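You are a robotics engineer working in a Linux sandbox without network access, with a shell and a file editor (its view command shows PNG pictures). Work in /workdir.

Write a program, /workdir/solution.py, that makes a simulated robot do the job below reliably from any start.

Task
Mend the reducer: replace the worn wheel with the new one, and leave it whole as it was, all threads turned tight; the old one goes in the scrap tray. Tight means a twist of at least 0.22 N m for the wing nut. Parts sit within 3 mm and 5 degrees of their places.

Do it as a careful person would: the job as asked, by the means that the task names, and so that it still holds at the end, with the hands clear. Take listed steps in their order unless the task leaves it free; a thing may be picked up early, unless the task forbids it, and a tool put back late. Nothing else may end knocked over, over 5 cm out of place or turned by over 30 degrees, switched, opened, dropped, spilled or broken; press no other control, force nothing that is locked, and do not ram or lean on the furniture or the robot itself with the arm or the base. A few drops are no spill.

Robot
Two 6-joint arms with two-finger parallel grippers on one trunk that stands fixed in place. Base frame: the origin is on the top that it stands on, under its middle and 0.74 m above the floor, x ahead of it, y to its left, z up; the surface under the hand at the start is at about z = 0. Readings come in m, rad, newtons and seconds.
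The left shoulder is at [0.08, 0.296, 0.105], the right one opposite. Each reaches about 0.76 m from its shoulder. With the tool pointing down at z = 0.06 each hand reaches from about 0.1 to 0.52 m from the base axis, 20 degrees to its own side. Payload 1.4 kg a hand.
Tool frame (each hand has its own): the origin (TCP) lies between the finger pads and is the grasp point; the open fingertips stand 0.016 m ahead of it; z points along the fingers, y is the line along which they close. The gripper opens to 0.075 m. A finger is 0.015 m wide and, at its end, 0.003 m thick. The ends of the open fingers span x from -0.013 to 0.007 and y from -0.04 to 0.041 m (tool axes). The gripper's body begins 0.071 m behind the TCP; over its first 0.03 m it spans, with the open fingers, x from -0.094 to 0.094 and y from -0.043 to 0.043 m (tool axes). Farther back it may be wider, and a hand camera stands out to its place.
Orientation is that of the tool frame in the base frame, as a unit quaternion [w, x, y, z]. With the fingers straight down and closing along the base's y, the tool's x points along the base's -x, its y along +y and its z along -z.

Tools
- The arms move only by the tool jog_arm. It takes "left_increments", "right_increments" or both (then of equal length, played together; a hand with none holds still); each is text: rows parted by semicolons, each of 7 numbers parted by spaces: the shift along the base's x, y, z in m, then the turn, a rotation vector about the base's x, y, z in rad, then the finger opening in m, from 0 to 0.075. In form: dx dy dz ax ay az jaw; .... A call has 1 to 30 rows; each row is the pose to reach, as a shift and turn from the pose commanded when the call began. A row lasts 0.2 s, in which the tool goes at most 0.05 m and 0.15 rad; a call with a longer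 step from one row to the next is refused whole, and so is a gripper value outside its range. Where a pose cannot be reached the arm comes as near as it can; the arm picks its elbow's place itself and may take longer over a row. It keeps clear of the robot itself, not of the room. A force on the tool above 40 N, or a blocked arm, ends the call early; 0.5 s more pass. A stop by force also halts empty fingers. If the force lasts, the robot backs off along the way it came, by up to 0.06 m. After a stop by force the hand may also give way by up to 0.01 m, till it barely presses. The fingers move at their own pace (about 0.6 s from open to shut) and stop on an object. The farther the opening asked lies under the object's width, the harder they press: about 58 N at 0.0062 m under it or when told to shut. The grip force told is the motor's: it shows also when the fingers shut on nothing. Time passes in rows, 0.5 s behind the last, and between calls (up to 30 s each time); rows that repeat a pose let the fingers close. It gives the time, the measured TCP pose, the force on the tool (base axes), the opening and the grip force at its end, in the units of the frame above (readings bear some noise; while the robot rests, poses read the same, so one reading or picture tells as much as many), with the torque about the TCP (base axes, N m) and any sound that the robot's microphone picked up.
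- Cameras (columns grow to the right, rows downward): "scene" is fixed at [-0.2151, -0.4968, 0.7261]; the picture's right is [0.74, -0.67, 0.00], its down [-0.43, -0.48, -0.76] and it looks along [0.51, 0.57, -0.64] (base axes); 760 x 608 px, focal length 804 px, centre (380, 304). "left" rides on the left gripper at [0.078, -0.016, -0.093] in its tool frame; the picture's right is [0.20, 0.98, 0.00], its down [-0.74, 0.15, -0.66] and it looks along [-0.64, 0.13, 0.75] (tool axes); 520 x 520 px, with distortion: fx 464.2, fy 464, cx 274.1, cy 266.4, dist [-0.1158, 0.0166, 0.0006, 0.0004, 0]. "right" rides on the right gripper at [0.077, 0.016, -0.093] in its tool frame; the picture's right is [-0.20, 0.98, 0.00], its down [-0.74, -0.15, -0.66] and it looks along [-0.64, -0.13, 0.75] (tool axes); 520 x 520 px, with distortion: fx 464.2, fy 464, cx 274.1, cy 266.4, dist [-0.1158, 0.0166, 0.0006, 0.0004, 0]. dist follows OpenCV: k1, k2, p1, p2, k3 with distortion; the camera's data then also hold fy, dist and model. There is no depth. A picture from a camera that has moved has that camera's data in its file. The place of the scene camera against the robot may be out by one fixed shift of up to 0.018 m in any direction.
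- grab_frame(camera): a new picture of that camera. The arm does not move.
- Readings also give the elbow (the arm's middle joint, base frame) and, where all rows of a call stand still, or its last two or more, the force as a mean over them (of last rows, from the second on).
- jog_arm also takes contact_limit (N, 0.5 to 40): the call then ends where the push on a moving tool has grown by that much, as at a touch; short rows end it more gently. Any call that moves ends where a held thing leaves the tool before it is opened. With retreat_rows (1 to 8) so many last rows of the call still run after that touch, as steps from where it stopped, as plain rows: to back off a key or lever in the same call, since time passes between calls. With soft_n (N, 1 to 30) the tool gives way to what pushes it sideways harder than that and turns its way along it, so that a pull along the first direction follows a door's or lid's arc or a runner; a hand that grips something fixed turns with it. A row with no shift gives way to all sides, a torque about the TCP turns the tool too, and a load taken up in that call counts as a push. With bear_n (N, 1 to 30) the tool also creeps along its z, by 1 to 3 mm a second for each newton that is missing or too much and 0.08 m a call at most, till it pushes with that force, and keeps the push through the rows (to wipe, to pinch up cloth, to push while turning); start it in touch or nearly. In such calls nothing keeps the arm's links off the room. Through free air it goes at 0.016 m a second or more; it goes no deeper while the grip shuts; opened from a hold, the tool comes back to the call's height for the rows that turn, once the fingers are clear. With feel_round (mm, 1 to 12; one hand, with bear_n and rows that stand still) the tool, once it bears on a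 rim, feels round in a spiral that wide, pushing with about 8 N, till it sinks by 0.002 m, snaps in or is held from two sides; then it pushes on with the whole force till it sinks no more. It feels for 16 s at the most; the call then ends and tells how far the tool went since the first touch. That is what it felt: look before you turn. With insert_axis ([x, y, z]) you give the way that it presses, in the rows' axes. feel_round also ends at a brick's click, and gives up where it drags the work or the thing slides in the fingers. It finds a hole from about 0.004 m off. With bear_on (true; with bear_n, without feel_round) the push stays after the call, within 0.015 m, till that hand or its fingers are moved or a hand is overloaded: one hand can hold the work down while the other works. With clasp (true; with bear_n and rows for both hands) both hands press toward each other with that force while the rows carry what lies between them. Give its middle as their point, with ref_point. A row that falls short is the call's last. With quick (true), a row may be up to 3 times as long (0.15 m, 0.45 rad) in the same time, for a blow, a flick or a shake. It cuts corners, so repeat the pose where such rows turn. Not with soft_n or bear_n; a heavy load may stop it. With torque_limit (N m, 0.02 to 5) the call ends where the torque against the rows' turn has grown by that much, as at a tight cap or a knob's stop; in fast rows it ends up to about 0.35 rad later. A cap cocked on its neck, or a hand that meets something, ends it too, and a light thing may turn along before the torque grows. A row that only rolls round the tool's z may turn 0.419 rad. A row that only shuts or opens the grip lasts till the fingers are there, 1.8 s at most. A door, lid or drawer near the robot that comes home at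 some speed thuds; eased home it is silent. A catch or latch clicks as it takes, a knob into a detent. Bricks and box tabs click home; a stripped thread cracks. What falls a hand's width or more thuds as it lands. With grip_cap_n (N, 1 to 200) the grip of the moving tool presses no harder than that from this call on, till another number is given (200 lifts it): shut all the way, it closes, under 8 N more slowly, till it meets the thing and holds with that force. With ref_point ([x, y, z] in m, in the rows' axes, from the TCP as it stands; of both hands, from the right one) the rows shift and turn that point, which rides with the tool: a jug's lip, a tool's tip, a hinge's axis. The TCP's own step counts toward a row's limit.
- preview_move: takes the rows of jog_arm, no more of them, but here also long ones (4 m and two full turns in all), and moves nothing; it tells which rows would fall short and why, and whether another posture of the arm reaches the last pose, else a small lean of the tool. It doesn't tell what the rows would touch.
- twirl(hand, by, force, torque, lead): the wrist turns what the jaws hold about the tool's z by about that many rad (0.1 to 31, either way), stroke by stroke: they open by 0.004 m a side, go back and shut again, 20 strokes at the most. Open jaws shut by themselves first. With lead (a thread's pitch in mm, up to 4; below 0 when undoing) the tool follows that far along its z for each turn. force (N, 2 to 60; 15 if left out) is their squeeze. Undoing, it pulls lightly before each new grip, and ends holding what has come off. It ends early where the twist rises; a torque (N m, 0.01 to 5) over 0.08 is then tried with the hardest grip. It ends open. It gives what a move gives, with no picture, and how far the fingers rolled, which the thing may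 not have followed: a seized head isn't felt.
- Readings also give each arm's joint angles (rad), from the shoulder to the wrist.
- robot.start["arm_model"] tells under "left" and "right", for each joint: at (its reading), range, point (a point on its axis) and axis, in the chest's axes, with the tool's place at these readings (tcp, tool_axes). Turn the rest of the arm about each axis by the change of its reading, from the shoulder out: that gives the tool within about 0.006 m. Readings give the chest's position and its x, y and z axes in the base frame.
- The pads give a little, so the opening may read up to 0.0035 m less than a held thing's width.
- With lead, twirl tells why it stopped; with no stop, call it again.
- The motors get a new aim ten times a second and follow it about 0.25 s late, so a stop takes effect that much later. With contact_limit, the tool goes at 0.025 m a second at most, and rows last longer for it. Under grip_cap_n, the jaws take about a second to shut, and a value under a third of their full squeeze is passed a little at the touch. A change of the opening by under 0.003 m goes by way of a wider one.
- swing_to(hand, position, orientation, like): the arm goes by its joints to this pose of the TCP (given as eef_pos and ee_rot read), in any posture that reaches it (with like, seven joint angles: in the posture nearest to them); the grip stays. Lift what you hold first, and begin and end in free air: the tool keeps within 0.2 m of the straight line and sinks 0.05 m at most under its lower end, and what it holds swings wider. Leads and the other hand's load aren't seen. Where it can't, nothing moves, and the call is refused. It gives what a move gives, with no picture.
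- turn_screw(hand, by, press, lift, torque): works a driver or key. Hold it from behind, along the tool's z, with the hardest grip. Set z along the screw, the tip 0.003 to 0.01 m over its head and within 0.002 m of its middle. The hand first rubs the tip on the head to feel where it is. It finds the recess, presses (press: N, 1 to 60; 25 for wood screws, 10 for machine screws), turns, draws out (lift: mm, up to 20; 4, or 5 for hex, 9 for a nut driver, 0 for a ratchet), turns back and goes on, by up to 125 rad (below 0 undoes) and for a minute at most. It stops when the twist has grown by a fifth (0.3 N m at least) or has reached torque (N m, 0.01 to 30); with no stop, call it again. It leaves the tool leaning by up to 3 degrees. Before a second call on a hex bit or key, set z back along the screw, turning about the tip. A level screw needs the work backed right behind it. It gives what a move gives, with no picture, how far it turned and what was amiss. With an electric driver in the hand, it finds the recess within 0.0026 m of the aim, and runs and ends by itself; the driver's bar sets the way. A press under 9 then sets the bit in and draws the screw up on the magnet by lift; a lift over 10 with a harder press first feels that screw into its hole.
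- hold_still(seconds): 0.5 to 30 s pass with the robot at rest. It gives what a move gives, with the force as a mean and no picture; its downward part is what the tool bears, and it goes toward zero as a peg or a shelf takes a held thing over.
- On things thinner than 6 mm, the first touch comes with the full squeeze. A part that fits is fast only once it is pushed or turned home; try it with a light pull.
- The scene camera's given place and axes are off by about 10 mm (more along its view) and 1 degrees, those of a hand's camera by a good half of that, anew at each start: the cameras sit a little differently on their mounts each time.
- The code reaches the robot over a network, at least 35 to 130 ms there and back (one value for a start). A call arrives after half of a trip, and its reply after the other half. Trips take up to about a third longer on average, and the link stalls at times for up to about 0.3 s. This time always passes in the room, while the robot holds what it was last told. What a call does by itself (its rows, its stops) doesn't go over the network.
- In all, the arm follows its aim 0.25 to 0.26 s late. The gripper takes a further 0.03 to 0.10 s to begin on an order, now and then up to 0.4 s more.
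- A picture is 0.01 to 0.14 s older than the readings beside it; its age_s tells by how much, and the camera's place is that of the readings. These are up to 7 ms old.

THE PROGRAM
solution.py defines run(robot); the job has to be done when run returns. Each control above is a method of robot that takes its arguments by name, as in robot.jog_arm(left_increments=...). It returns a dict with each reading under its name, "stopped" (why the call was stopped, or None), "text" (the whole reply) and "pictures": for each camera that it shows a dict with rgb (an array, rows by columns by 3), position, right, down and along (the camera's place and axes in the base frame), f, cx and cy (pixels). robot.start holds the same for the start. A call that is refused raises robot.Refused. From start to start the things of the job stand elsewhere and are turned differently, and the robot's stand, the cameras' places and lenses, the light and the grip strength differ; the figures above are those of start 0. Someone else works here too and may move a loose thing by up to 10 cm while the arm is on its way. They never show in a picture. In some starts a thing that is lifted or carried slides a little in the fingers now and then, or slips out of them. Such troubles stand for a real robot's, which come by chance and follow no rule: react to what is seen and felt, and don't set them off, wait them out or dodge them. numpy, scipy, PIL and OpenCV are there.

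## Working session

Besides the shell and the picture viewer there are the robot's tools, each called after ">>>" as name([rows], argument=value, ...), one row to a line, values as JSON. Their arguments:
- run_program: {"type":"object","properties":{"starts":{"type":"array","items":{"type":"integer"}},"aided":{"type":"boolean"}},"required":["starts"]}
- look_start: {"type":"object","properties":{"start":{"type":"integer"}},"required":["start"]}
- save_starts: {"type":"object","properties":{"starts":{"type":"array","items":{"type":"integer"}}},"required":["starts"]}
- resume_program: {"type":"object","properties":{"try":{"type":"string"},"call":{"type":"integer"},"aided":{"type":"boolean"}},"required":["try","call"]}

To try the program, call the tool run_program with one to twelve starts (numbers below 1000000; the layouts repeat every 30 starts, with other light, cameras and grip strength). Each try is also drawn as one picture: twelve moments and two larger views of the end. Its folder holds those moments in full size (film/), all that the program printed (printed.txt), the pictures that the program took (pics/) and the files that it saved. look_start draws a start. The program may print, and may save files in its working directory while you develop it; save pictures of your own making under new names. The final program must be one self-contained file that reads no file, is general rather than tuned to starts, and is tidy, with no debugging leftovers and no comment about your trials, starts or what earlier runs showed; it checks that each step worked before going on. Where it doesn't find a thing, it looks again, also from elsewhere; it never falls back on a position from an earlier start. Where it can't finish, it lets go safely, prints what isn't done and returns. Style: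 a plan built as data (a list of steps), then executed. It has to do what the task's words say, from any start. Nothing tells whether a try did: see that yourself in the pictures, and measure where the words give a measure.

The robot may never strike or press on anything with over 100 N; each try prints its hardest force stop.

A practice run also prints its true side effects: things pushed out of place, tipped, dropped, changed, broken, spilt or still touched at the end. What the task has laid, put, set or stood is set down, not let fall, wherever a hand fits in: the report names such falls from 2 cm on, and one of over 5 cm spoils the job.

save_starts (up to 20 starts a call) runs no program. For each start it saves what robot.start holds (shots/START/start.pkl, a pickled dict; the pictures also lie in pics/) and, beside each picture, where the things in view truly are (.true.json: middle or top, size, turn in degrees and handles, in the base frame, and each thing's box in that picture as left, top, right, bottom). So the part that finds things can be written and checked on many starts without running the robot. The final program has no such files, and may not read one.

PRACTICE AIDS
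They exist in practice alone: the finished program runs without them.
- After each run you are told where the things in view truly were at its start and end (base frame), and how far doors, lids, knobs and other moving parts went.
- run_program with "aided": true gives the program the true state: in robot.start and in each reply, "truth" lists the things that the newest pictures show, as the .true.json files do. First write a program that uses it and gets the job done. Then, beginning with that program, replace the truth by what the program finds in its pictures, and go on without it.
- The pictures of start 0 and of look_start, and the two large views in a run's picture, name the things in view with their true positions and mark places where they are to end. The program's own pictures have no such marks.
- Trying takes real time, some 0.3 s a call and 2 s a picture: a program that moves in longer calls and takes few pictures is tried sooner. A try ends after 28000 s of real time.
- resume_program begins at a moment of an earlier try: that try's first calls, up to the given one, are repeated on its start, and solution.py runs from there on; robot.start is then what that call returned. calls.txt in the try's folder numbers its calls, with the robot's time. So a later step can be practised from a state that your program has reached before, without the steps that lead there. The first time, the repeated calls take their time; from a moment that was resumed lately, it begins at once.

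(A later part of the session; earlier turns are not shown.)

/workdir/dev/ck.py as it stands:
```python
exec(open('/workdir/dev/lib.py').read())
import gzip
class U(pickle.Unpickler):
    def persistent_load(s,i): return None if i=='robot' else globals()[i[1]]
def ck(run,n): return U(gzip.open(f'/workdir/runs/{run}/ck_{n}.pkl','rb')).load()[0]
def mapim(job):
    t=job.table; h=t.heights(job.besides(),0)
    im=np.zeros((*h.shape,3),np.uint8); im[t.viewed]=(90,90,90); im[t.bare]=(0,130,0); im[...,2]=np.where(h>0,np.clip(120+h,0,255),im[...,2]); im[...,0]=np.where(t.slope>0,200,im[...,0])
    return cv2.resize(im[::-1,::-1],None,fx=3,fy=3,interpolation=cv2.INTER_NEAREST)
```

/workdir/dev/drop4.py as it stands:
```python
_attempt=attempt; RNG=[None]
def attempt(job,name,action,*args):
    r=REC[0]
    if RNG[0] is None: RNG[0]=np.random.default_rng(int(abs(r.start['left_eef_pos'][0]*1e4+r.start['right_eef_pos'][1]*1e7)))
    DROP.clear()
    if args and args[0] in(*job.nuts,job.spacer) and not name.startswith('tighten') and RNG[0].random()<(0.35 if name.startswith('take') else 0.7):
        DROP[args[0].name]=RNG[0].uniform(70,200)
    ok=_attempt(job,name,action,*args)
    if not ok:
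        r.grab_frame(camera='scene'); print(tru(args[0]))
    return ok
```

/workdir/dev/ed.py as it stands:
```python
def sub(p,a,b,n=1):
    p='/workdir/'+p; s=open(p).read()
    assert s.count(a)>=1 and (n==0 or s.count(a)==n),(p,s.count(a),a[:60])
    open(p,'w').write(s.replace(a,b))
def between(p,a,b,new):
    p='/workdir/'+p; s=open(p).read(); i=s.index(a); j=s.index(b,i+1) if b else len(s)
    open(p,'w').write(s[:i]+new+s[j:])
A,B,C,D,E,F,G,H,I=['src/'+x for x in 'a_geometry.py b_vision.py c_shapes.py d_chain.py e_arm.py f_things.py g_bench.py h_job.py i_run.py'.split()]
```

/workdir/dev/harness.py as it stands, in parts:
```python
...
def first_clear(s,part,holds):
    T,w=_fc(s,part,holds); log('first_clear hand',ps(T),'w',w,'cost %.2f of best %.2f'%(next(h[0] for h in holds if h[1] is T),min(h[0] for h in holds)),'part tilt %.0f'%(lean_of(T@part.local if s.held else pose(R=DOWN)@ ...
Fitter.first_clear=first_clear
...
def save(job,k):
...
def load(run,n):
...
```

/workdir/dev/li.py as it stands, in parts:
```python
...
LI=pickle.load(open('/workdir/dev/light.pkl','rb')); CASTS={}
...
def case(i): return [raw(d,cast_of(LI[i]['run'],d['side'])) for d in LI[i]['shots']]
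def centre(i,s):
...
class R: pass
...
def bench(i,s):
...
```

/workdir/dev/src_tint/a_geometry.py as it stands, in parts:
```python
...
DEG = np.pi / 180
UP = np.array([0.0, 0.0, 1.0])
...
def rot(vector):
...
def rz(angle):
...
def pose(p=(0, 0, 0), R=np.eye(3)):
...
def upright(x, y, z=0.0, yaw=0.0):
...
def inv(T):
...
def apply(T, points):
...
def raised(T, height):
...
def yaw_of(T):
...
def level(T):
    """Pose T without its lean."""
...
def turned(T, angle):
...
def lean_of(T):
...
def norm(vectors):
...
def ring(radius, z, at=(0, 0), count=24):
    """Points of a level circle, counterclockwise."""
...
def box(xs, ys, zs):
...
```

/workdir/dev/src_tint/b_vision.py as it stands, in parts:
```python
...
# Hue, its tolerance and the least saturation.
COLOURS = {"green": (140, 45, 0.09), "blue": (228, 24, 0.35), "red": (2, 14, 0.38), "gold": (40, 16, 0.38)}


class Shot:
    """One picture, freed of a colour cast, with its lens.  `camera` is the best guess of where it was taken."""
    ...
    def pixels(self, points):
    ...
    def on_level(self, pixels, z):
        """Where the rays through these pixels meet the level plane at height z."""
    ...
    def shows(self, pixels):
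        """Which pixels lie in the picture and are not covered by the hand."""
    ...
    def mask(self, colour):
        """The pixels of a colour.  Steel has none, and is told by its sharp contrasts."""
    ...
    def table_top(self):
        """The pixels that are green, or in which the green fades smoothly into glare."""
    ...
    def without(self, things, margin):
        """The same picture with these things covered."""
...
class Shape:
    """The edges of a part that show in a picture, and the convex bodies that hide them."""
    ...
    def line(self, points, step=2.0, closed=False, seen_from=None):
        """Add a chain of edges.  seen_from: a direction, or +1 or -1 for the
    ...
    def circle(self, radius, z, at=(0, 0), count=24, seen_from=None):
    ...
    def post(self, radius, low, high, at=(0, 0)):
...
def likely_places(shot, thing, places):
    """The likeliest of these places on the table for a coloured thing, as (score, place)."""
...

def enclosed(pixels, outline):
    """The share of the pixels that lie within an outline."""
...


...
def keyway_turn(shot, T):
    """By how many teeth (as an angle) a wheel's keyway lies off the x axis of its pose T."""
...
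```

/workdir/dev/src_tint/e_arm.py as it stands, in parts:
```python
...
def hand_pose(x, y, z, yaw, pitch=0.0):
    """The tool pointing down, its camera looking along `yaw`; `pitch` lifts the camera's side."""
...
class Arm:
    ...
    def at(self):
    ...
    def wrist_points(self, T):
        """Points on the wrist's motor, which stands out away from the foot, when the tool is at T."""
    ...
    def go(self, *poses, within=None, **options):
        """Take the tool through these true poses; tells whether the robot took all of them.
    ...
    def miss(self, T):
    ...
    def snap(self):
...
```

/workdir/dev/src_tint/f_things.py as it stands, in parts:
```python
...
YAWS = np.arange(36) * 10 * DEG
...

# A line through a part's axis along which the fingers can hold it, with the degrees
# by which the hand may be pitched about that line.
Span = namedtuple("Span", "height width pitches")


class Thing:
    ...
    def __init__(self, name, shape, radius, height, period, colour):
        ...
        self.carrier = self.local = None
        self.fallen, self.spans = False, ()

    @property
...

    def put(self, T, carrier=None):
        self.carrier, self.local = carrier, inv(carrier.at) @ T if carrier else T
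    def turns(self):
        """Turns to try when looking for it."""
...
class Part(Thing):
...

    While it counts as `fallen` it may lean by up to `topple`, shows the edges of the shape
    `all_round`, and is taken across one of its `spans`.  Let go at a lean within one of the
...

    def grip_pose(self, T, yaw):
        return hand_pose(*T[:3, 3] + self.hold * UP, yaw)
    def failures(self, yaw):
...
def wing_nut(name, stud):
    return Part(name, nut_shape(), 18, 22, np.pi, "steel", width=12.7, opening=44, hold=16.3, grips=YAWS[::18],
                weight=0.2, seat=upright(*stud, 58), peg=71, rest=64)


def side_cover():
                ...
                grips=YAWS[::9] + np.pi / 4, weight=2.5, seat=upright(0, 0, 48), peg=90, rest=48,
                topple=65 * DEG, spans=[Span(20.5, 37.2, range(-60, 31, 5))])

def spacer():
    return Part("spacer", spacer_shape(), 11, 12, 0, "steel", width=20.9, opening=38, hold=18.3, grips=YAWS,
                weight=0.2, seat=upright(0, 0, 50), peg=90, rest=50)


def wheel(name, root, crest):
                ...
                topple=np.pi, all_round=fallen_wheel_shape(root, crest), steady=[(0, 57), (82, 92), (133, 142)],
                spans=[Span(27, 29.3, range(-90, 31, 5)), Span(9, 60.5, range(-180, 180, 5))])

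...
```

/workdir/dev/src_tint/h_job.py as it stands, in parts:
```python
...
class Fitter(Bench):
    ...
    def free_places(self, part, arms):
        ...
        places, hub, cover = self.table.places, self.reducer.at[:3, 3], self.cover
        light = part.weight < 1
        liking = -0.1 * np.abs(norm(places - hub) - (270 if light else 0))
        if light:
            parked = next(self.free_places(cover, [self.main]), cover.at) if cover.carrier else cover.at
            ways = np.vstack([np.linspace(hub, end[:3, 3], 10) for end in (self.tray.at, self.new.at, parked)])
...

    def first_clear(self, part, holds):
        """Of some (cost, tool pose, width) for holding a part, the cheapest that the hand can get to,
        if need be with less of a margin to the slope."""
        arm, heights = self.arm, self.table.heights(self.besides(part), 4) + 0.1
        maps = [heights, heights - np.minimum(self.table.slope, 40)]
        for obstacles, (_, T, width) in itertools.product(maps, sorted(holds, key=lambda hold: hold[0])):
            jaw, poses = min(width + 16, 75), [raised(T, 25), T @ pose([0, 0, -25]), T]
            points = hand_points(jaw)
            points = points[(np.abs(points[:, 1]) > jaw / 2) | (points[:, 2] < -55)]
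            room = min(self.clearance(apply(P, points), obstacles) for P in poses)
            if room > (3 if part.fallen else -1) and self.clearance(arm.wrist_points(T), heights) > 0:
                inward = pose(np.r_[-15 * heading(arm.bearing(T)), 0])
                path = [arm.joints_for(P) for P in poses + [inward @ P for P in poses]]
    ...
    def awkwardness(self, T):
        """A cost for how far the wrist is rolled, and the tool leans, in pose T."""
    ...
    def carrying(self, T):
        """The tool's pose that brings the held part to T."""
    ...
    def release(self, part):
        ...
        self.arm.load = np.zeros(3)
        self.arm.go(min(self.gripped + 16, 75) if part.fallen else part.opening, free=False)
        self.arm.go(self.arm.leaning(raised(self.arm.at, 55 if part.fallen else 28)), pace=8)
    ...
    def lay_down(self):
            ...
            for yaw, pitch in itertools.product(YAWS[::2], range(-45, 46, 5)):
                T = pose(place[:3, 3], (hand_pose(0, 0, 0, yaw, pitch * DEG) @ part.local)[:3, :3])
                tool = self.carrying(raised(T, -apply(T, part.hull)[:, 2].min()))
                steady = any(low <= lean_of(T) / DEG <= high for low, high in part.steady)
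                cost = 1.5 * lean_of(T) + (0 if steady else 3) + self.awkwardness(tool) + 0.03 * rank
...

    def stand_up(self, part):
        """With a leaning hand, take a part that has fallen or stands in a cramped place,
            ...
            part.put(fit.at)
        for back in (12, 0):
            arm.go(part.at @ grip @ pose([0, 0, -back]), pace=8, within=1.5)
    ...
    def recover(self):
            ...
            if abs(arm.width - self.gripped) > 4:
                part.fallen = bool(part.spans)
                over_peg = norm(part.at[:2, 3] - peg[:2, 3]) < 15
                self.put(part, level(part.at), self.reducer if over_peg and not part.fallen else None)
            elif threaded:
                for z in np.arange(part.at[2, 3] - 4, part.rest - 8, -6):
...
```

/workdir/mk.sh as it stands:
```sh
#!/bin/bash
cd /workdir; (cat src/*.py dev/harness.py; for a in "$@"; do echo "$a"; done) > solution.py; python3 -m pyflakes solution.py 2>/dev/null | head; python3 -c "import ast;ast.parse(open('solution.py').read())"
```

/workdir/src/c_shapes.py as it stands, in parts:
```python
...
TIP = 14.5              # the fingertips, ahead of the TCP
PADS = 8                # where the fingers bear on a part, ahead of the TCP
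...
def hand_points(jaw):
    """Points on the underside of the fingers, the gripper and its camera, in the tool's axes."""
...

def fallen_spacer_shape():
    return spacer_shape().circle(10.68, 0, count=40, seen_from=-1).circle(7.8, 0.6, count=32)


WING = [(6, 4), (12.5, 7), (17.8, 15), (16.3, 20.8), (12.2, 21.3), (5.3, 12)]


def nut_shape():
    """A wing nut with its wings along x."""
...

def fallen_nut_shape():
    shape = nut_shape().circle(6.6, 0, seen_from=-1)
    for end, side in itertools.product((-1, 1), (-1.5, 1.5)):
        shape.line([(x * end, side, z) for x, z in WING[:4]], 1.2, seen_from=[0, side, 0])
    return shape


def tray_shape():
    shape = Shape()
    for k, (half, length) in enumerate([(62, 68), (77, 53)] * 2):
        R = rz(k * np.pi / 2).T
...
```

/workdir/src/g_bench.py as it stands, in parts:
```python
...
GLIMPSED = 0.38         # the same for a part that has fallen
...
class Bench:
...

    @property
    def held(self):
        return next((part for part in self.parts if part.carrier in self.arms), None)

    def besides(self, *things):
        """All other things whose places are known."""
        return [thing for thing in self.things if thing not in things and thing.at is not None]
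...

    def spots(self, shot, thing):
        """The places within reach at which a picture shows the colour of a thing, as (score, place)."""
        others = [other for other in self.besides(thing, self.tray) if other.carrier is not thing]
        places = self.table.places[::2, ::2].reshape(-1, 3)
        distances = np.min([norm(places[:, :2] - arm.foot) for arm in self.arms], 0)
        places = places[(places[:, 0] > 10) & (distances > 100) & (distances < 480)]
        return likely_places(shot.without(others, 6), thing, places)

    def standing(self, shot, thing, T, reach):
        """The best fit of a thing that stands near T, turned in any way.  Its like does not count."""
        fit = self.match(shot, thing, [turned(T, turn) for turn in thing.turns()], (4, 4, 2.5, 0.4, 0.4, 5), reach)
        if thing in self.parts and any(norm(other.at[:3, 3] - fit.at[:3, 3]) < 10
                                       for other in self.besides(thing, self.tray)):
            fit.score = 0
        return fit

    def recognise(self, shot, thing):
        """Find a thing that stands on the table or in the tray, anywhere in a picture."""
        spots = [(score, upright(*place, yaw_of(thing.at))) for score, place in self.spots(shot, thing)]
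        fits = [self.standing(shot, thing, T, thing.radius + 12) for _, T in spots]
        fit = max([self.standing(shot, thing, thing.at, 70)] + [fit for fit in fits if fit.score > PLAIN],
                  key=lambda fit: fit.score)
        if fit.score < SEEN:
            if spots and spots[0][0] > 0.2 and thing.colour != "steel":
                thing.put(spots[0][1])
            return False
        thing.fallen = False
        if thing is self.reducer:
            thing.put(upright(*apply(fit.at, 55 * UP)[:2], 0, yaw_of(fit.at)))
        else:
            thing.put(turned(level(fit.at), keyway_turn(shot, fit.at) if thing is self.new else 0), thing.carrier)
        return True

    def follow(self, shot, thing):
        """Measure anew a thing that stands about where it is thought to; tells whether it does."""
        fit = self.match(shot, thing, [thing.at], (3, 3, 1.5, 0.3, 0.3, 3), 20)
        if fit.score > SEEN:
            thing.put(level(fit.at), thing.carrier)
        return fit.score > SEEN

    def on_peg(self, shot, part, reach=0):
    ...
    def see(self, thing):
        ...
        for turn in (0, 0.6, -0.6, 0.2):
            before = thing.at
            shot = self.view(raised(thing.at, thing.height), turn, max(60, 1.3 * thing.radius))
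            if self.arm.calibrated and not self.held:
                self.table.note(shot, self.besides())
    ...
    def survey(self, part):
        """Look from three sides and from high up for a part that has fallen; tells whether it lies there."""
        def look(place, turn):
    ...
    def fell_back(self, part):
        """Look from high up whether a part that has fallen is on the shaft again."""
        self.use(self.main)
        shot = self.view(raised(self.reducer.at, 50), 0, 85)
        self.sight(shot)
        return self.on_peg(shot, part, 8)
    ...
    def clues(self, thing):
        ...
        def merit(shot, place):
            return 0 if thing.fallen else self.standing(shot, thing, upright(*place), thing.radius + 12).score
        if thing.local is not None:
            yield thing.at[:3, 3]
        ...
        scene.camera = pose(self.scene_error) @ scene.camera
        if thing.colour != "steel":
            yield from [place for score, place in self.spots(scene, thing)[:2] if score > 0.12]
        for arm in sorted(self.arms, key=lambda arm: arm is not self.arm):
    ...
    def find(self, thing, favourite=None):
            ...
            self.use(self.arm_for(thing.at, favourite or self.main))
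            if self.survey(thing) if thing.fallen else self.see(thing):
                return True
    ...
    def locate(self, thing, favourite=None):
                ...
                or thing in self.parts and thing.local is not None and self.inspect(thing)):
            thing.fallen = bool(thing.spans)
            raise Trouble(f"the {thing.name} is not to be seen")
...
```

```bash
cd /workdir && cp dev/src_tint/c_shapes.py src/ && cat > /tmp/e.py <<'E'
exec(open('/workdir/dev/ed.py').read())
sub(C,'''def nut_shape():''','''def fallen_spacer_shape():
    shape = Shape().post(10.8, 0.3, 11.7)
    for z in (0.2, 11.8):
        shape.circle(10.9, z, count=40).circle(7.8, z, count=32)
    return shape


def nut_shape():''')
sub(C,'''def tray_shape():''','''def fallen_nut_shape():
    """The edges of a wing nut that show when it lies on its side."""
    shape = Shape().circle(6.5, 0.2, count=32).post(6.8, 0.3, 11.3)
    wing = [(6.25, 4), (12.75, 7), (17.8, 15), (16.8, 20.8), (11.7, 21.8), (4.8, 12.5)]
    for end, side in itertools.product((-1, 1), (-1.5, 1.5)):
        shape.line([(x * end, side, z) for x, z in wing], 1.2, seen_from=[0, side, 0])
    return shape


def tray_shape():''')

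sub(F,'''# A line through a part's axis along which the fingers can hold it, with the degrees
# by which the hand may be pitched about that line.
Span = namedtuple("Span", "height width pitches")
''','''# A line through a part's axis along which the fingers can hold it, with the hand's possible
# yaws against the part and the degrees by which it may be pitched about that line.
Span = namedtuple("Span", "height width yaws pitches")
''')
sub(F,'''        self.fallen, self.spans = False, ()
''','''        self.fallen = self.light = False
''')
between(F,'    While it counts as `fallen`','    def grip_pose','''    While it counts as `fallen` it shows the edges of the shape `all_round`, and is taken across one
    of its `spans`.  A heavy part may then lean by up to `topple`, a light one by one of its `leans`.
    Let go at a lean within one of the ranges `steady` (degrees), it rights itself or stays as it is.
    """

    def __init__(self, *look, width, opening, hold, grips, weight, seat, peg, rest, spans,
                 topple=0, leans=(), all_round=None, steady=((0, 25),)):
        super().__init__(*look)
        self.width, self.opening, self.hold, self.grips, self.weight = width, opening, hold, grips, weight
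        self.seat, self.peg, self.rest, self.spans, self.failed = seat, peg, rest, spans, []
        self.topple, self.leans, self.all_round, self.steady = topple, leans, all_round or self.shape, steady
        self.light = weight < 1
        bulk = [] if self.light else [ring(r, z) for r in np.linspace(0, self.radius, 5) for z in (0, self.height)]
        self.hull = np.vstack(bulk + self.shape.bodies)

    def clear_of(self, width):
        """An opening at which the fingers pass a span of this width."""
        return min(width + (10 if self.light else 16), 75)

    def lying(self, place, R):
        """Its pose when it is turned by R and lies on a place."""
        points = self.hull @ R.T
        return pose(place - np.r_[points[:, :2].mean(0), points[:, 2].min()], R)

''')
sub(F,'''                weight=0.2, seat=upright(*stud, 58), peg=71, rest=64)
''','''                weight=0.2, seat=upright(*stud, 58), peg=71, rest=64,
                leans=(90 * DEG, 114 * DEG), all_round=fallen_nut_shape(), steady=[(0, 28), (85, 95)],
                spans=[Span(9.8, 12.7, YAWS[::18], range(-60, 41, 10)), Span(16, 35, YAWS[9::18], range(-90, 91, 5))])
''')
sub(F,'Span(20.5, 37.2, range(-60, 31, 5))','Span(20.5, 37.2, YAWS, range(-60, 31, 5))')
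sub(F,'''                weight=0.2, seat=upright(0, 0, 50), peg=90, rest=50)
''','''                weight=0.2, seat=upright(0, 0, 50), peg=90, rest=50,
                leans=(35 * DEG, 90 * DEG), all_round=fallen_spacer_shape(), steady=[(0, 50)],
                spans=[Span(9.5, 20.9, YAWS[::2], range(-70, 61, 10))])
''')
sub(F,'''spans=[Span(27, 29.3, range(-90, 31, 5)), Span(9, 60.5, range(-180, 180, 5))])''','''spans=[Span(27, 29.3, YAWS, range(-90, 31, 5)), Span(9, 60.5, YAWS, range(-180, 180, 5))])''')

between(G,'    def spots(self','    def follow','''    def spots(self, shot, thing):
        """The places within reach at which a picture shows the colour of a thing, as (score, place).
        A light part may also have fallen on the top of another thing, or into the tray."""
        others = [other for other in self.besides(thing, self.tray) if other.carrier is not thing]
        places = self.table.places[::2, ::2].reshape(-1, 3)
        distances = np.min([norm(places[:, :2] - arm.foot) for arm in self.arms], 0)
        places = places[(places[:, 0] > 10) & (distances > 100) & (distances < 480)]
        tops = [(self.reducer, 52), (self.cover, 10), (self.tray, 4)] if thing.light and thing.fallen else []
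        ledges = [place for other, z in tops for place in apply(other.at, ring(46, z, count=8))]
        return (likely_places(shot.without(others, 6), thing, places)
                + [(0.2, place) for place in ledges if shot.shows(shot.pixels(place))])

    def standing(self, shot, thing, T, reach):
        """The best fit of a thing that stands near T, turned in any way; a light part
        that has fallen may also lie there.  Its like does not count."""
        reach, leans = (60, thing.leans) if thing.light and thing.fallen else (reach, ())
        fit = self.match(shot, thing, [turned(T, turn) for turn in thing.turns()], (4, 4, 2.5, 0.4, 0.4, 5), reach)
        for lean in leans:
            guesses = [thing.lying(T[:3, 3], rz(yaw) @ rot([lean, 0, 0])) for yaw in YAWS]
            lying = self.match(shot, thing, guesses, (4, 4, 2.5, 3, 3, 5), reach, thing.all_round)
            if lying.score > max(fit.score, PLAIN):
                fit = lying
        if thing in self.parts and any(norm(other.at[:3, 3] - fit.at[:3, 3]) < 10
                                       for other in self.besides(thing, self.tray)):
            fit.score = 0
        return fit

    def recognise(self, shot, thing):
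        """Find a thing that stands on the table or in the tray, or a light part however it lies, in a picture."""
        spots = [(score, upright(*place, yaw_of(thing.at))) for score, place in self.spots(shot, thing)]
        fits = [self.standing(shot, thing, T, thing.radius + 12) for _, T in spots]
        expected = upright(*thing.at[:2, 3], 0, yaw_of(thing.at)) if thing.fallen else thing.at
        fit = max([self.standing(shot, thing, expected, 70)] + [fit for fit in fits if fit.score > PLAIN],
                  key=lambda fit: fit.score)
        if fit.score < SEEN:
            if spots and spots[0][0] > 0.2 and not thing.light:
                thing.put(spots[0][1])
            return False
        thing.fallen = thing.fallen and thing.light and (lean_of(fit.at) > 8 * DEG or fit.at[2, 3] > 7)
        if thing.fallen:
            thing.put(fit.at)
        elif thing is self.reducer:
            thing.put(upright(*apply(fit.at, 55 * UP)[:2], 0, yaw_of(fit.at)))
        else:
            thing.put(turned(level(fit.at), keyway_turn(shot, fit.at) if thing is self.new else 0), thing.carrier)
        return True

''')
sub(G,'''            before = thing.at
            shot = self.view(raised(thing.at, thing.height), turn, max(60, 1.3 * thing.radius))
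''','''            before, top = thing.at, raised(thing.at, thing.height)
            cramped = thing in self.parts and norm(top[:2, 3] - self.reducer.at[:2, 3]) < 130
            shot = self.view(top, turn, max(60, 1.3 * thing.radius, 115 * cramped - top[2, 3]))
''')
sub(G,'''        """Look from three sides and from high up for a part that has fallen; tells whether it lies there."""''','''        """Look from three sides and from high up for a heavy part that has fallen; tells whether it lies there."""''')
sub(G,'''        """Look from high up whether a part that has fallen is on the shaft again."""
        self.use(self.main)
        shot = self.view(raised(self.reducer.at, 50), 0, 85)
''','''        """Look from high up whether a part that has fallen is on its shaft or stud again."""
        self.use(self.main)
        shot = self.view(self.reducer.at @ upright(*part.seat[:2, 3], 50), 0, 85)
''')
sub(G,'''            return 0 if thing.fallen else self.standing(shot, thing, upright(*place), thing.radius + 12).score
''','''            return 0 if thing.toppled else self.standing(shot, thing, upright(*place), thing.radius + 12).score
''')
sub(G,'''        if thing.colour != "steel":
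            yield from''','''        if not thing.light:
            yield from''')
sub(G,'self.survey(thing) if thing.fallen else','self.survey(thing) if thing.toppled else')
sub(G,'thing.fallen = bool(thing.spans)','thing.fallen = thing in self.parts')
sub(F,'''    def put(self, T, carrier=None):''','''    @property
    def toppled(self):
        """Whether it may lie in any way at all."""
        return self.fallen and not self.light

    def put(self, T, carrier=None):''')

sub(H,'''        light = part.weight < 1
        liking = -0.1 * np.abs(norm(places - hub) - (270 if light else 0))
        if light:
''','''        liking = -0.1 * np.abs(norm(places - hub) - (270 if part.light else 0))
        if part.light:
''')
between(H,'    def first_clear','                inward = ','''    def first_clear(self, part, holds):
        """Of some (cost, tool pose, width) for holding a part, the cheapest that the hand can get to,
        if need be with less of a margin."""
        arm, heights = self.arm, self.table.heights(self.besides(part), 4) + 0.1
        closer = self.table.heights(self.besides(part), 0 if part.light else 4) + 0.1 - np.minimum(self.table.slope, 40)
        for obstacles, (_, T, width) in itertools.product([heights, closer], sorted(holds, key=lambda hold: hold[0])):
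            jaw, poses = part.clear_of(width), [raised(T, 25), T @ pose([0, 0, -25]), T]
            points = hand_points(jaw)
            points = points[(np.abs(points[:, 1]) > jaw / 2) | (points[:, 2] < -55)]
            room = min(self.clearance(apply(P, points), obstacles) for P in poses)
            if room > (3 if part.toppled else -1) and self.clearance(arm.wrist_points(T), heights) > 0:
''')
sub(H,'self.arm.go(min(self.gripped + 16, 75) if part.fallen','self.arm.go(part.clear_of(self.gripped) if part.fallen')
sub(H,'''                T = pose(place[:3, 3], (hand_pose(0, 0, 0, yaw, pitch * DEG) @ part.local)[:3, :3])
                tool = self.carrying(raised(T, -apply(T, part.hull)[:, 2].min()))
''','''                T = part.lying(place[:3, 3], (hand_pose(0, 0, 0, yaw, pitch * DEG) @ part.local)[:3, :3])
                tool = self.carrying(T)
''')
between(H,'    def stand_up','        for back in (12, 0):','''    def leaning_holds(self, part):
        """The ways of taking a part across its spans, as (cost, tool pose, width).  A light part can
        also be pinched askew, and by the corners of the fingertips where the ground keeps them up."""
        ground, rolls = apply(part.at, part.hull)[:, 2].min(), (-0.4, -0.2, 0, 0.2, 0.4) if part.light else [0]
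        for span in part.spans:
            tips = box((-8, 6), np.array([-1, 1]) * (part.clear_of(span.width) / 2 + 3), [TIP])
            for yaw, pitch, roll in itertools.product(span.yaws, DEG * np.array(span.pitches), rolls):
                T = part.at @ hand_pose(0, 0, span.height, yaw, pitch) @ pose(R=rot([roll, 0, 0])) @ pose([0, 0, -PADS])
                lift = max(0, max(ground, 0) - apply(T, tips)[:, 2].min()) if part.light else 0
                if lean_of(T) > 130 * DEG and lift < 8:
                    cost = abs(pitch) - 0.6 * min(abs(pitch), 0.7) + 3 * abs(roll) + self.awkwardness(T)
                    yield cost + part.failures(yaw_of(T)), raised(T, lift), span.width

    def stand_up(self, part):
        """With a leaning hand, take a part that has fallen or stands in a cramped place,
        and put it on a free place as nearly upright as may be."""
        arm = self.arm
        T, width = self.first_clear(part, self.leaning_holds(part))
        self.travel(T @ pose([0, 0, -25]), part.clear_of(width), within=2)
        grip, shot = inv(part.at) @ T, arm.snap()
        fit = self.match(shot, part, [part.at], [2] * 6, 30, part.all_round if lean_of(part.at) > 8 * DEG else None)
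        if fit.score > (SEEN if part.light else GLIMPSED):
            part.put(fit.at)
        part.fallen = part.fallen or part.light
''')
sub(H,'''                part.fallen = bool(part.spans)
                over_peg = norm(part.at[:2, 3] - peg[:2, 3]) < 15
                self.put(part, level(part.at), self.reducer if over_peg and not part.fallen else None)
''','''                part.fallen, over_peg = True, norm(part.at[:2, 3] - peg[:2, 3]) < 15
                self.put(part, level(part.at), self.reducer if over_peg and part.light else None)
''')
E
python3 /tmp/e.py && ./mk.sh && awk 'length>120' src/*.py; cat > /tmp/a.py <<'E'
exec(open('/workdir/dev/li.py').read())
import time
for i in map(int,sys.argv[1:]):
    for s in case(i)[:7]:
        job,part=bench(i,s); c=centre(i,s); vis=s.shows(s.pixels(c+ring(12,0,count=6))).mean()
        part.fallen=True; part.put(upright(*s.on_level([[270,200]],0)[0])); t0=time.time()
        ok=job.recognise(s,part)
        print(i,s.n,part.name[-6:],'tilt',LI[i]['t']['tilt'],'z%.0f'%c[2],'vis %.1f'%vis,'d%.0f'%norm(s.camera[:3,3]-c),'->',ok and ('l%.0f'%(lean_of(part.at)/DEG),(apply(part.at,[0,0,part.height/2])-c).round().tolist()),'%.0fs'%(time.time()-t0))
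E
(python3 /tmp/a.py 10 25 26 27 28 29 > /tmp/o1 &  python3 /tmp/a.py 31 32 34 36 38 40 > /tmp/o2; wait); cat /tmp/o1 /tmp/o2 | grep -v "vis 0.0.*False"
```

```text
10 255 ng nut tilt 90 z7 vis 0.8 d272 -> ('l92', [-0.0, -1.0, 2.0]) 2s
10 258 ng nut tilt 90 z7 vis 1.0 d250 -> ('l90', [0.0, 0.0, -1.0]) 1s
10 260 ng nut tilt 90 z7 vis 0.3 d229 -> ('l89', [-0.0, -1.0, -1.0]) 1s
10 262 ng nut tilt 90 z7 vis 0.3 d288 -> ('l90', [-0.0, 1.0, -0.0]) 1s
10 264 ng nut tilt 90 z7 vis 0.0 d266 -> ('l119', [-100.0, -385.0, 0.0]) 1s
10 280 ng nut tilt 90 z7 vis 0.7 d275 -> ('l92', [-1.0, -1.0, 1.0]) 2s
10 282 ng nut tilt 90 z7 vis 0.0 d267 -> ('l88', [-19.0, -140.0, 52.0]) 2s
25 174 ng nut tilt 90 z7 vis 1.0 d228 -> ('l90', [1.0, 0.0, -1.0]) 4s
25 202 ng nut tilt 90 z7 vis 1.0 d251 -> ('l90', [0.0, 0.0, -0.0]) 2s
25 214 ng nut tilt 90 z7 vis 1.0 d230 -> ('l114', [141.0, -9.0, -1.0]) 2s
26 174 ng nut tilt 114 z6 vis 0.5 d317 -> ('l114', [1.0, -0.0, -0.0]) 4s
26 202 ng nut tilt 114 z6 vis 1.0 d339 -> ('l90', [-139.0, 10.0, 0.0]) 2s
26 204 ng nut tilt 114 z6 vis 0.0 d331 -> ('l89', [-119.0, 220.0, 11.0]) 1s
26 206 ng nut tilt 114 z6 vis 0.0 d331 -> ('l89', [-118.0, 220.0, 10.0]) 1s
26 210 ng nut tilt 114 z6 vis 0.0 d393 -> ('l90', [-127.0, 234.0, 10.0]) 1s
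27 161 ng nut tilt 114 z6 vis 1.0 d293 -> ('l112', [1.0, -0.0, 0.0]) 4s
27 190 ng nut tilt 114 z6 vis 0.8 d294 -> ('l113', [-1.0, -0.0, 1.0]) 2s
28 372 spacer tilt 90 z11 vis 1.0 d166 -> ('l33', [148.0, -9.0, 1.0]) 1s
28 374 spacer tilt 90 z11 vis 1.0 d179 -> ('l34', [148.0, -38.0, 1.0]) 2s
28 376 spacer tilt 90 z11 vis 1.0 d160 -> ('l90', [1.0, -1.0, -0.0]) 1s
28 378 spacer tilt 90 z11 vis 1.0 d169 -> ('l83', [-4.0, 58.0, 10.0]) 1s
28 385 spacer tilt 90 z11 vis 1.0 d241 -> ('l100', [51.0, 91.0, -0.0]) 1s
28 387 spacer tilt 90 z11 vis 1.0 d243 -> ('l90', [-29.0, -115.0, 52.0]) 2s
28 389 spacer tilt 90 z11 vis 0.3 d265 -> ('l90', [-27.0, -112.0, 52.0]) 2s
29 372 spacer tilt 34 z11 vis 0.7 d203 -> ('l34', [0.0, 1.0, -0.0]) 1s
29 374 spacer tilt 34 z11 vis 1.0 d218 -> ('l33', [-0.0, -0.0, -1.0]) 1s
29 376 spacer tilt 34 z11 vis 1.0 d185 -> ('l37', [101.0, -27.0, -1.0]) 1s
29 378 spacer tilt 34 z11 vis 0.5 d210 -> ('l35', [-1.0, -0.0, 1.0]) 1s
29 385 spacer tilt 34 z11 vis 1.0 d305 -> ('l98', [187.0, 209.0, -1.0]) 1s
29 387 spacer tilt 34 z11 vis 1.0 d301 -> ('l87', [180.0, 195.0, 1.0]) 2s
29 389 spacer tilt 34 z11 vis 1.0 d323 -> ('l45', [-94.0, -150.0, 52.0]) 2s
31 318 spacer tilt 0 z16 vis 0.7 d207 -> ('l0', [-1.0, 1.0, 1.0]) 2s
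31 320 spacer tilt 0 z16 vis 1.0 d222 -> ('l33', [65.0, 28.0, 6.0]) 1s
31 322 spacer tilt 0 z16 vis 1.0 d190 -> ('l0', [0.0, -0.0, 0.0]) 1s
31 324 spacer tilt 0 z16 vis 0.7 d214 -> ('l93', [-35.0, -68.0, -5.0]) 1s
31 331 spacer tilt 0 z16 vis 1.0 d270 -> ('l0', [-1.0, -0.0, 1.0]) 1s
32 173 ng nut tilt 0 z11 vis 1.0 d202 -> ('l0', [0.0, -1.0, -1.0]) 1s
32 175 ng nut tilt 0 z11 vis 1.0 d261 -> ('l113', [-20.0, -172.0, -5.0]) 3s
32 202 ng nut tilt 0 z11 vis 0.7 d263 -> ('l109', [134.0, -113.0, -5.0]) 2s
32 228 ng nut tilt 0 z11 vis 0.0 d447 -> ('l114', [-36.0, -275.0, -6.0]) 1s
32 231 ng nut tilt 0 z11 vis 0.7 d269 -> ('l110', [134.0, -113.0, -5.0]) 2s
34 221 spacer tilt 0 z6 vis 1.0 d189 -> ('l93', [150.0, 125.0, 6.0]) 1s
34 223 spacer tilt 0 z6 vis 1.0 d187 -> ('l37', [100.0, 31.0, 4.0]) 1s
34 226 spacer tilt 0 z6 vis 0.0 d550 -> ('l97', [291.0, -237.0, 6.0]) 1s
34 229 spacer tilt 0 z6 vis 1.0 d243 -> ('l88', [4.0, -22.0, 5.0]) 2s
34 285 spacer tilt 0 z6 vis 1.0 d284 -> ('l103', [-39.0, -128.0, 57.0]) 2s
34 323 spacer tilt 0 z6 vis 1.0 d186 -> ('l38', [118.0, -72.0, 4.0]) 1s
36 423 ng nut tilt 0 z11 vis 1.0 d184 -> ('l0', [0.0, -1.0, -0.0]) 2s
36 425 ng nut tilt 0 z11 vis 1.0 d172 -> ('l0', [0.0, -0.0, -0.0]) 1s
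36 443 ng nut tilt 0 z11 vis 1.0 d173 -> ('l0', [0.0, -0.0, -0.0]) 2s
36 461 ng nut tilt 0 z11 vis 1.0 d173 -> ('l0', [0.0, -1.0, 0.0]) 2s
36 479 ng nut tilt 0 z11 vis 1.0 d173 -> ('l0', [1.0, -0.0, 0.0]) 1s
36 497 ng nut tilt 0 z11 vis 1.0 d173 -> ('l0', [0.0, -0.0, -0.0]) 2s
36 515 ng nut tilt 0 z11 vis 1.0 d174 -> ('l0', [1.0, 0.0, -0.0]) 2s
38 225 spacer tilt 0 z58 vis 0.7 d157 -> ('l95', [132.0, 176.0, -47.0]) 2s
38 227 spacer tilt 0 z58 vis 1.0 d134 -> ('l37', [154.0, -48.0, -47.0]) 1s
38 231 spacer tilt 0 z58 vis 0.8 d148 -> ('l36', [131.0, 73.0, -47.0]) 2s
38 238 spacer tilt 0 z58 vis 0.0 d262 -> ('l93', [159.0, 168.0, -47.0]) 1s
38 240 spacer tilt 0 z58 vis 0.0 d251 -> ('l95', [247.0, -58.0, -47.0]) 2s
40 440 ng nut tilt 0 z11 vis 1.0 d217 -> ('l0', [-1.0, 0.0, -0.0]) 3s
40 442 ng nut tilt 0 z11 vis 1.0 d227 -> ('l0', [-1.0, 0.0, 0.0]) 3s
40 444 ng nut tilt 0 z11 vis 1.0 d201 -> ('l0', [-0.0, 0.0, -0.0]) 3s
40 446 ng nut tilt 0 z11 vis 0.8 d202 -> ('l89', [-12.0, -66.0, 53.0]) 3s
40 448 ng nut tilt 0 z11 vis 1.0 d193 -> ('l0', [-1.0, 1.0, -0.0]) 2s
40 452 ng nut tilt 0 z11 vis 1.0 d194 -> ('l0', [-2.0, 1.0, -0.0]) 1s
40 456 ng nut tilt 0 z11 vis 1.0 d193 -> ('l0', [-2.0, 0.0, -0.0]) 2s
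```

```bash
cd /workdir && cat > /tmp/a.py <<'E'
exec(open('/workdir/dev/li.py').read())
import time
rows=[]
for i in map(int,sys.argv[2:]):
    for s in case(i)[:10]:
        job,part=bench(i,s); c=centre(i,s); part.fallen=True; part.put(upright(*s.on_level([[270,200]],0)[0]))
        cs=[c+np.subtract(t['centre'],LI[i]['t']['centre'])*1000 for t in s.truth if t['name']==LI[i]['t']['name'] and 'centre' in t]
        ground=s.table_top()|s.mask('blue')|s.mask('red'); m=job.match; fits=[]
        def match(*a): f=m(*a); f.kind=len(a)>5; f.guess=a[2][0]; fits.append(f); return f
        job.match=match; job.recognise(s,part)
        for f in fits:
            if f.score<0.5: continue
            part.put(f.at); a,b,d=(s.without([part],k).clear for k in(0,3,12))
            inner,outer=ground[s.clear>a].mean(),ground[b>d].mean()
            p=apply(f.at,[0,0,part.height/2])
            rows.append((i,s.n,part is job.spacer,f.kind,min(norm(p-c) for c in cs),f.score,f.count,inner,outer,lean_of(f.at)/DEG,p[2]-apply(f.guess,[0,0,part.height/2])[2],norm(p-s.camera[:3,3])))
np.save(sys.argv[1],rows)
E
(python3 /tmp/a.py /tmp/r1 10 25 26 27 28 29 30 33 2>/dev/null &  python3 /tmp/a.py /tmp/r2 31 32 34 36 37 38 40 2>/dev/null; wait); cat > /tmp/b.py <<'E'
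import numpy as np
np.set_printoptions(precision=2,suppress=True,linewidth=200)
R=np.vstack([np.load('/tmp/r1.npy'),np.load('/tmp/r2.npy')]); R=R[~np.isnan(R).any(1)]
for sp in(0,1):
  for k in(0,1):
    Q=R[(R[:,2]==sp)&(R[:,3]==k)]; T=Q[(Q[:,4]<4)&(Q[:,5]>0.62)]; F=Q[(Q[:,4]>15)&(Q[:,5]>0.62)]
    print('spacer',sp,'lying',k,len(T),len(F)); print(' true score,count,inner,outer,lean,dz,d\n',np.percentile(T[:,5:],[0,10,50,90,100],axis=0))
    print(' worst false\n',F[np.argsort(F[:,7]-F[:,8])[:6]][:,[0,1,5,6,7,8,9,10,11]])
E
python3 /tmp/b.py
```

```text
spacer 0 lying 0 52 2
 true score,count,inner,outer,lean,dz,d
 [[  0.77  54.     0.18   0.98   0.01  -0.89 172.82]
 [  0.78 119.     0.2    1.     0.03  -0.4  173.05]
 [  0.81 120.     0.26   1.     0.06  -0.14 199.32]
 [  0.85 122.     0.44   1.     0.12   0.27 225.72]
 [  0.92 123.     0.65   1.     0.13   0.44 285.74]]
 worst false
 [[ 40.   446.     0.75  29.     0.55   0.65   0.     0.39 185.9 ]
 [ 40.   446.     0.69  26.     0.58   0.61   0.     0.55 194.5 ]]
spacer 0 lying 1 30 91
 true score,count,inner,outer,lean,dz,d
 [[  0.62  28.     0.01   0.69  88.9   -0.85 228.97]
 [  0.63  33.     0.1    0.7   89.63  -0.67 230.58]
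 [  0.88  72.5    0.15   1.    93.67  -0.25 287.58]
 [  0.97  88.2    0.23   1.   114.06   0.95 335.91]
 [  0.97  97.     0.35   1.   114.38   1.78 338.77]]
 worst false
 [[ 32.   202.     0.66  36.     0.06   0.92  90.65  -0.24 395.46]
 [ 32.   231.     0.68  34.     0.07   0.93  91.09   0.38 404.25]
 [ 32.   202.     0.75  52.     0.11   0.94 109.32  -0.19 396.75]
 [ 32.   231.     0.76  51.     0.12   0.95 109.7   -0.25 407.09]
 [ 30.   201.     0.71  31.     0.05   0.62  88.4    0.2  394.57]
 [ 26.   174.     0.62  59.     0.13   0.64  89.05  -0.15 329.44]]
spacer 1 lying 0 25 1
 true score,count,inner,outer,lean,dz,d
 [[  0.69  40.     0.04   0.39   0.    -0.86 133.66]
 [  0.69  54.6    0.06   0.46   0.01  -0.38 168.84]
 [  0.86  82.     0.57   0.98   0.04  -0.01 212.79]
 [  0.94  83.6    0.61   0.99   0.07   0.37 274.94]
 [  0.95  84.     0.62   0.99   0.12   0.56 284.2 ]]
 worst false
 [[ 38.   242.     0.65  26.     0.06   0.45   0.01   0.92 428.13]]
spacer 1 lying 1 27 239
 true score,count,inner,outer,lean,dz,d
 [[  0.66  54.     0.24   0.9   32.58  -2.46 160.94]
 [  0.69  88.     0.28   0.95  33.1   -1.66 173.93]
 [  0.73  95.     0.36   0.99  34.9   -1.08 182.01]
 [  0.81  99.8    0.52   0.99  91.93  -0.04 267.42]
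 [  0.82 108.     0.54   1.    93.19   0.54 323.05]]
 worst false
 [[ 38.   227.     0.89  31.     0.     1.    36.72   0.24 281.86]
 [ 29.   389.     0.64 112.     0.     0.61  34.91   1.31 403.96]
 [ 31.   322.     0.69  50.     0.2    0.8   33.25  -0.05 310.33]
 [ 34.   285.     0.81  72.     0.03   0.6   89.65  -0.02 206.85]
 [ 31.   324.     0.65 117.     0.08   0.58  94.86   0.33 317.57]
 [ 29.   389.     0.66 108.     0.     0.49  34.9    0.92 434.91]]
```

```bash
cd /workdir && cat > /tmp/e.py <<'E'
exec(open('/workdir/dev/ed.py').read())
sub(B,'''def enclosed(pixels''','''def stands_out(shot, shape, T):
    """Whether the picture is mostly grey within a shape that stands at T, and coloured all round it."""
    ground = shot.table_top() | shot.mask("blue") | shot.mask("red")
    edge, near, far = (shot.without([Placed(shape, T)], margin).clear for margin in (0, 3, 12))
    inside, around = ground[shot.clear > edge], ground[near > far]
    return inside.sum() < 0.65 * inside.size and around.sum() > 0.85 * around.size


def enclosed(pixels''')
sub(B,'''"gold": (40, 16, 0.38)}
''','''"gold": (40, 16, 0.38)}

Placed = namedtuple("Placed", "shape at")
''')
between(G,'    def standing(self','        if thing in self.parts and any','''    def resting(self, shot, part, T):
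        """The best fit of a light part that has fallen and come to rest near T, upright or not."""
        fits = [self.match(shot, part, [turned(T, turn) for turn in part.turns()], (4, 4, 2.5, 0.4, 0.4, 5), 60)]
        for lean in part.leans:
            guesses = [part.lying(T[:3, 3], rz(yaw) @ rot([lean, 0, 0])) for yaw in YAWS]
            fit = self.match(shot, part, guesses, (4, 4, 2.5, 3, 3, 5), 60, part.all_round)
            if fit.score > PLAIN and stands_out(shot, part.shape, fit.at):
                fits.append(fit)
        for fit in fits:
            fit.score *= min(1, fit.count / 65)
        return max(fits, key=lambda fit: fit.score)

    def standing(self, shot, thing, T, reach):
        """The best fit of a thing that stands or rests near T, turned in any way.  Its like does not count."""
        if thing.light and thing.fallen:
            fit = self.resting(shot, thing, T)
        else:
            fit = self.match(shot, thing, [turned(T, turn) for turn in thing.turns()], (4, 4, 2.5, 0.4, 0.4, 5), reach)
''')
E
python3 /tmp/e.py && ./mk.sh && awk 'length>120' src/*.py; cat > /tmp/a.py <<'E'
exec(open('/workdir/dev/li.py').read())
import time
for i in map(int,sys.argv[1:]):
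    o=[]
    for s in case(i)[:12]:
        job,part=bench(i,s); c=centre(i,s); vis=s.shows(s.pixels(c+ring(12,0,count=6))).mean()
        cs=[c+np.subtract(t['centre'],LI[i]['t']['centre'])*1000 for t in s.truth if t['name']==LI[i]['t']['name'] and 'centre' in t]
        part.fallen=True; part.put(upright(*s.on_level([[270,200]],0)[0])); t0=time.time()
        ok=job.recognise(s,part); e=min(norm(apply(part.at,[0,0,part.height/2])-c) for c in cs)
        o.append('ok%.0f'%(lean_of(part.at)/DEG) if ok and e<5 else 'FALSE(%d l%.0f e%.0f)'%(s.n,lean_of(part.at)/DEG,e) if ok else 'miss(%d d%.0f)'%(s.n,norm(s.camera[:3,3]-c)) if vis>0.9 else '-')
    print(i,part.name[-6:],'tilt',LI[i]['t']['tilt'],'z%.0f'%c[2],*o)
E
(python3 /tmp/a.py 10 25 26 27 28 29 30 33 > /tmp/o1 &  python3 /tmp/a.py 31 32 34 36 37 38 40 > /tmp/o2; wait); cat /tmp/o1 /tmp/o2
```

```text
10 ng nut tilt 90 z7 ok92 ok90 - - - ok92 - ok91 - - - -
25 ng nut tilt 90 z7 ok90 ok90 ok89
26 ng nut tilt 114 z6 ok90 - ok90 - - - - - ok89 -
27 ng nut tilt 114 z6 ok112 - ok113 -
28 spacer tilt 90 z11 ok91 ok92 ok90 ok92 ok90 ok89 - ok89 ok92 ok93 ok92 -
29 spacer tilt 34 z11 ok34 ok33 ok33 ok35 ok38 ok34 ok34 ok33 ok33 ok35 ok33 -
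30 ng nut tilt 0 z11 ok0 - - - ok0 ok0 ok0 - - ok0 ok0 -
33 ng nut tilt 0 z11 ok0 ok0 ok0 ok0 ok0 ok0
31 spacer tilt 0 z16 ok0 ok0 ok0 - - - ok0 ok0 - - ok0 ok0
32 ng nut tilt 0 z11 ok0 miss(175 d261) - - - - - - - miss(290 d297) - -
34 spacer tilt 0 z6 ok0 ok0 - ok0 ok0 ok0
36 ng nut tilt 0 z11 ok0 ok0 ok0 ok0 ok0 ok0 ok0
37 ng nut tilt 0 z11 ok0 ok0 - ok0 - - - miss(227 d200) ok0 - - -
38 spacer tilt 0 z58 ok0 ok0 ok0 - - - - - - - - -
40 ng nut tilt 0 z11 ok0 ok0 ok0 ok0 ok0 ok0 ok0 ok0 ok0 ok0 ok0 ok0
```

```bash
cd /workdir && sed -i 's/T,w=_fc(s,part,holds); log/holds=list(holds); T,w=_fc(s,part,holds); log/' dev/harness.py && ./mk.sh "$(cat dev/drop.py dev/drop4.py)" && cp -r src dev/src_046
```

```text
(no output)
```

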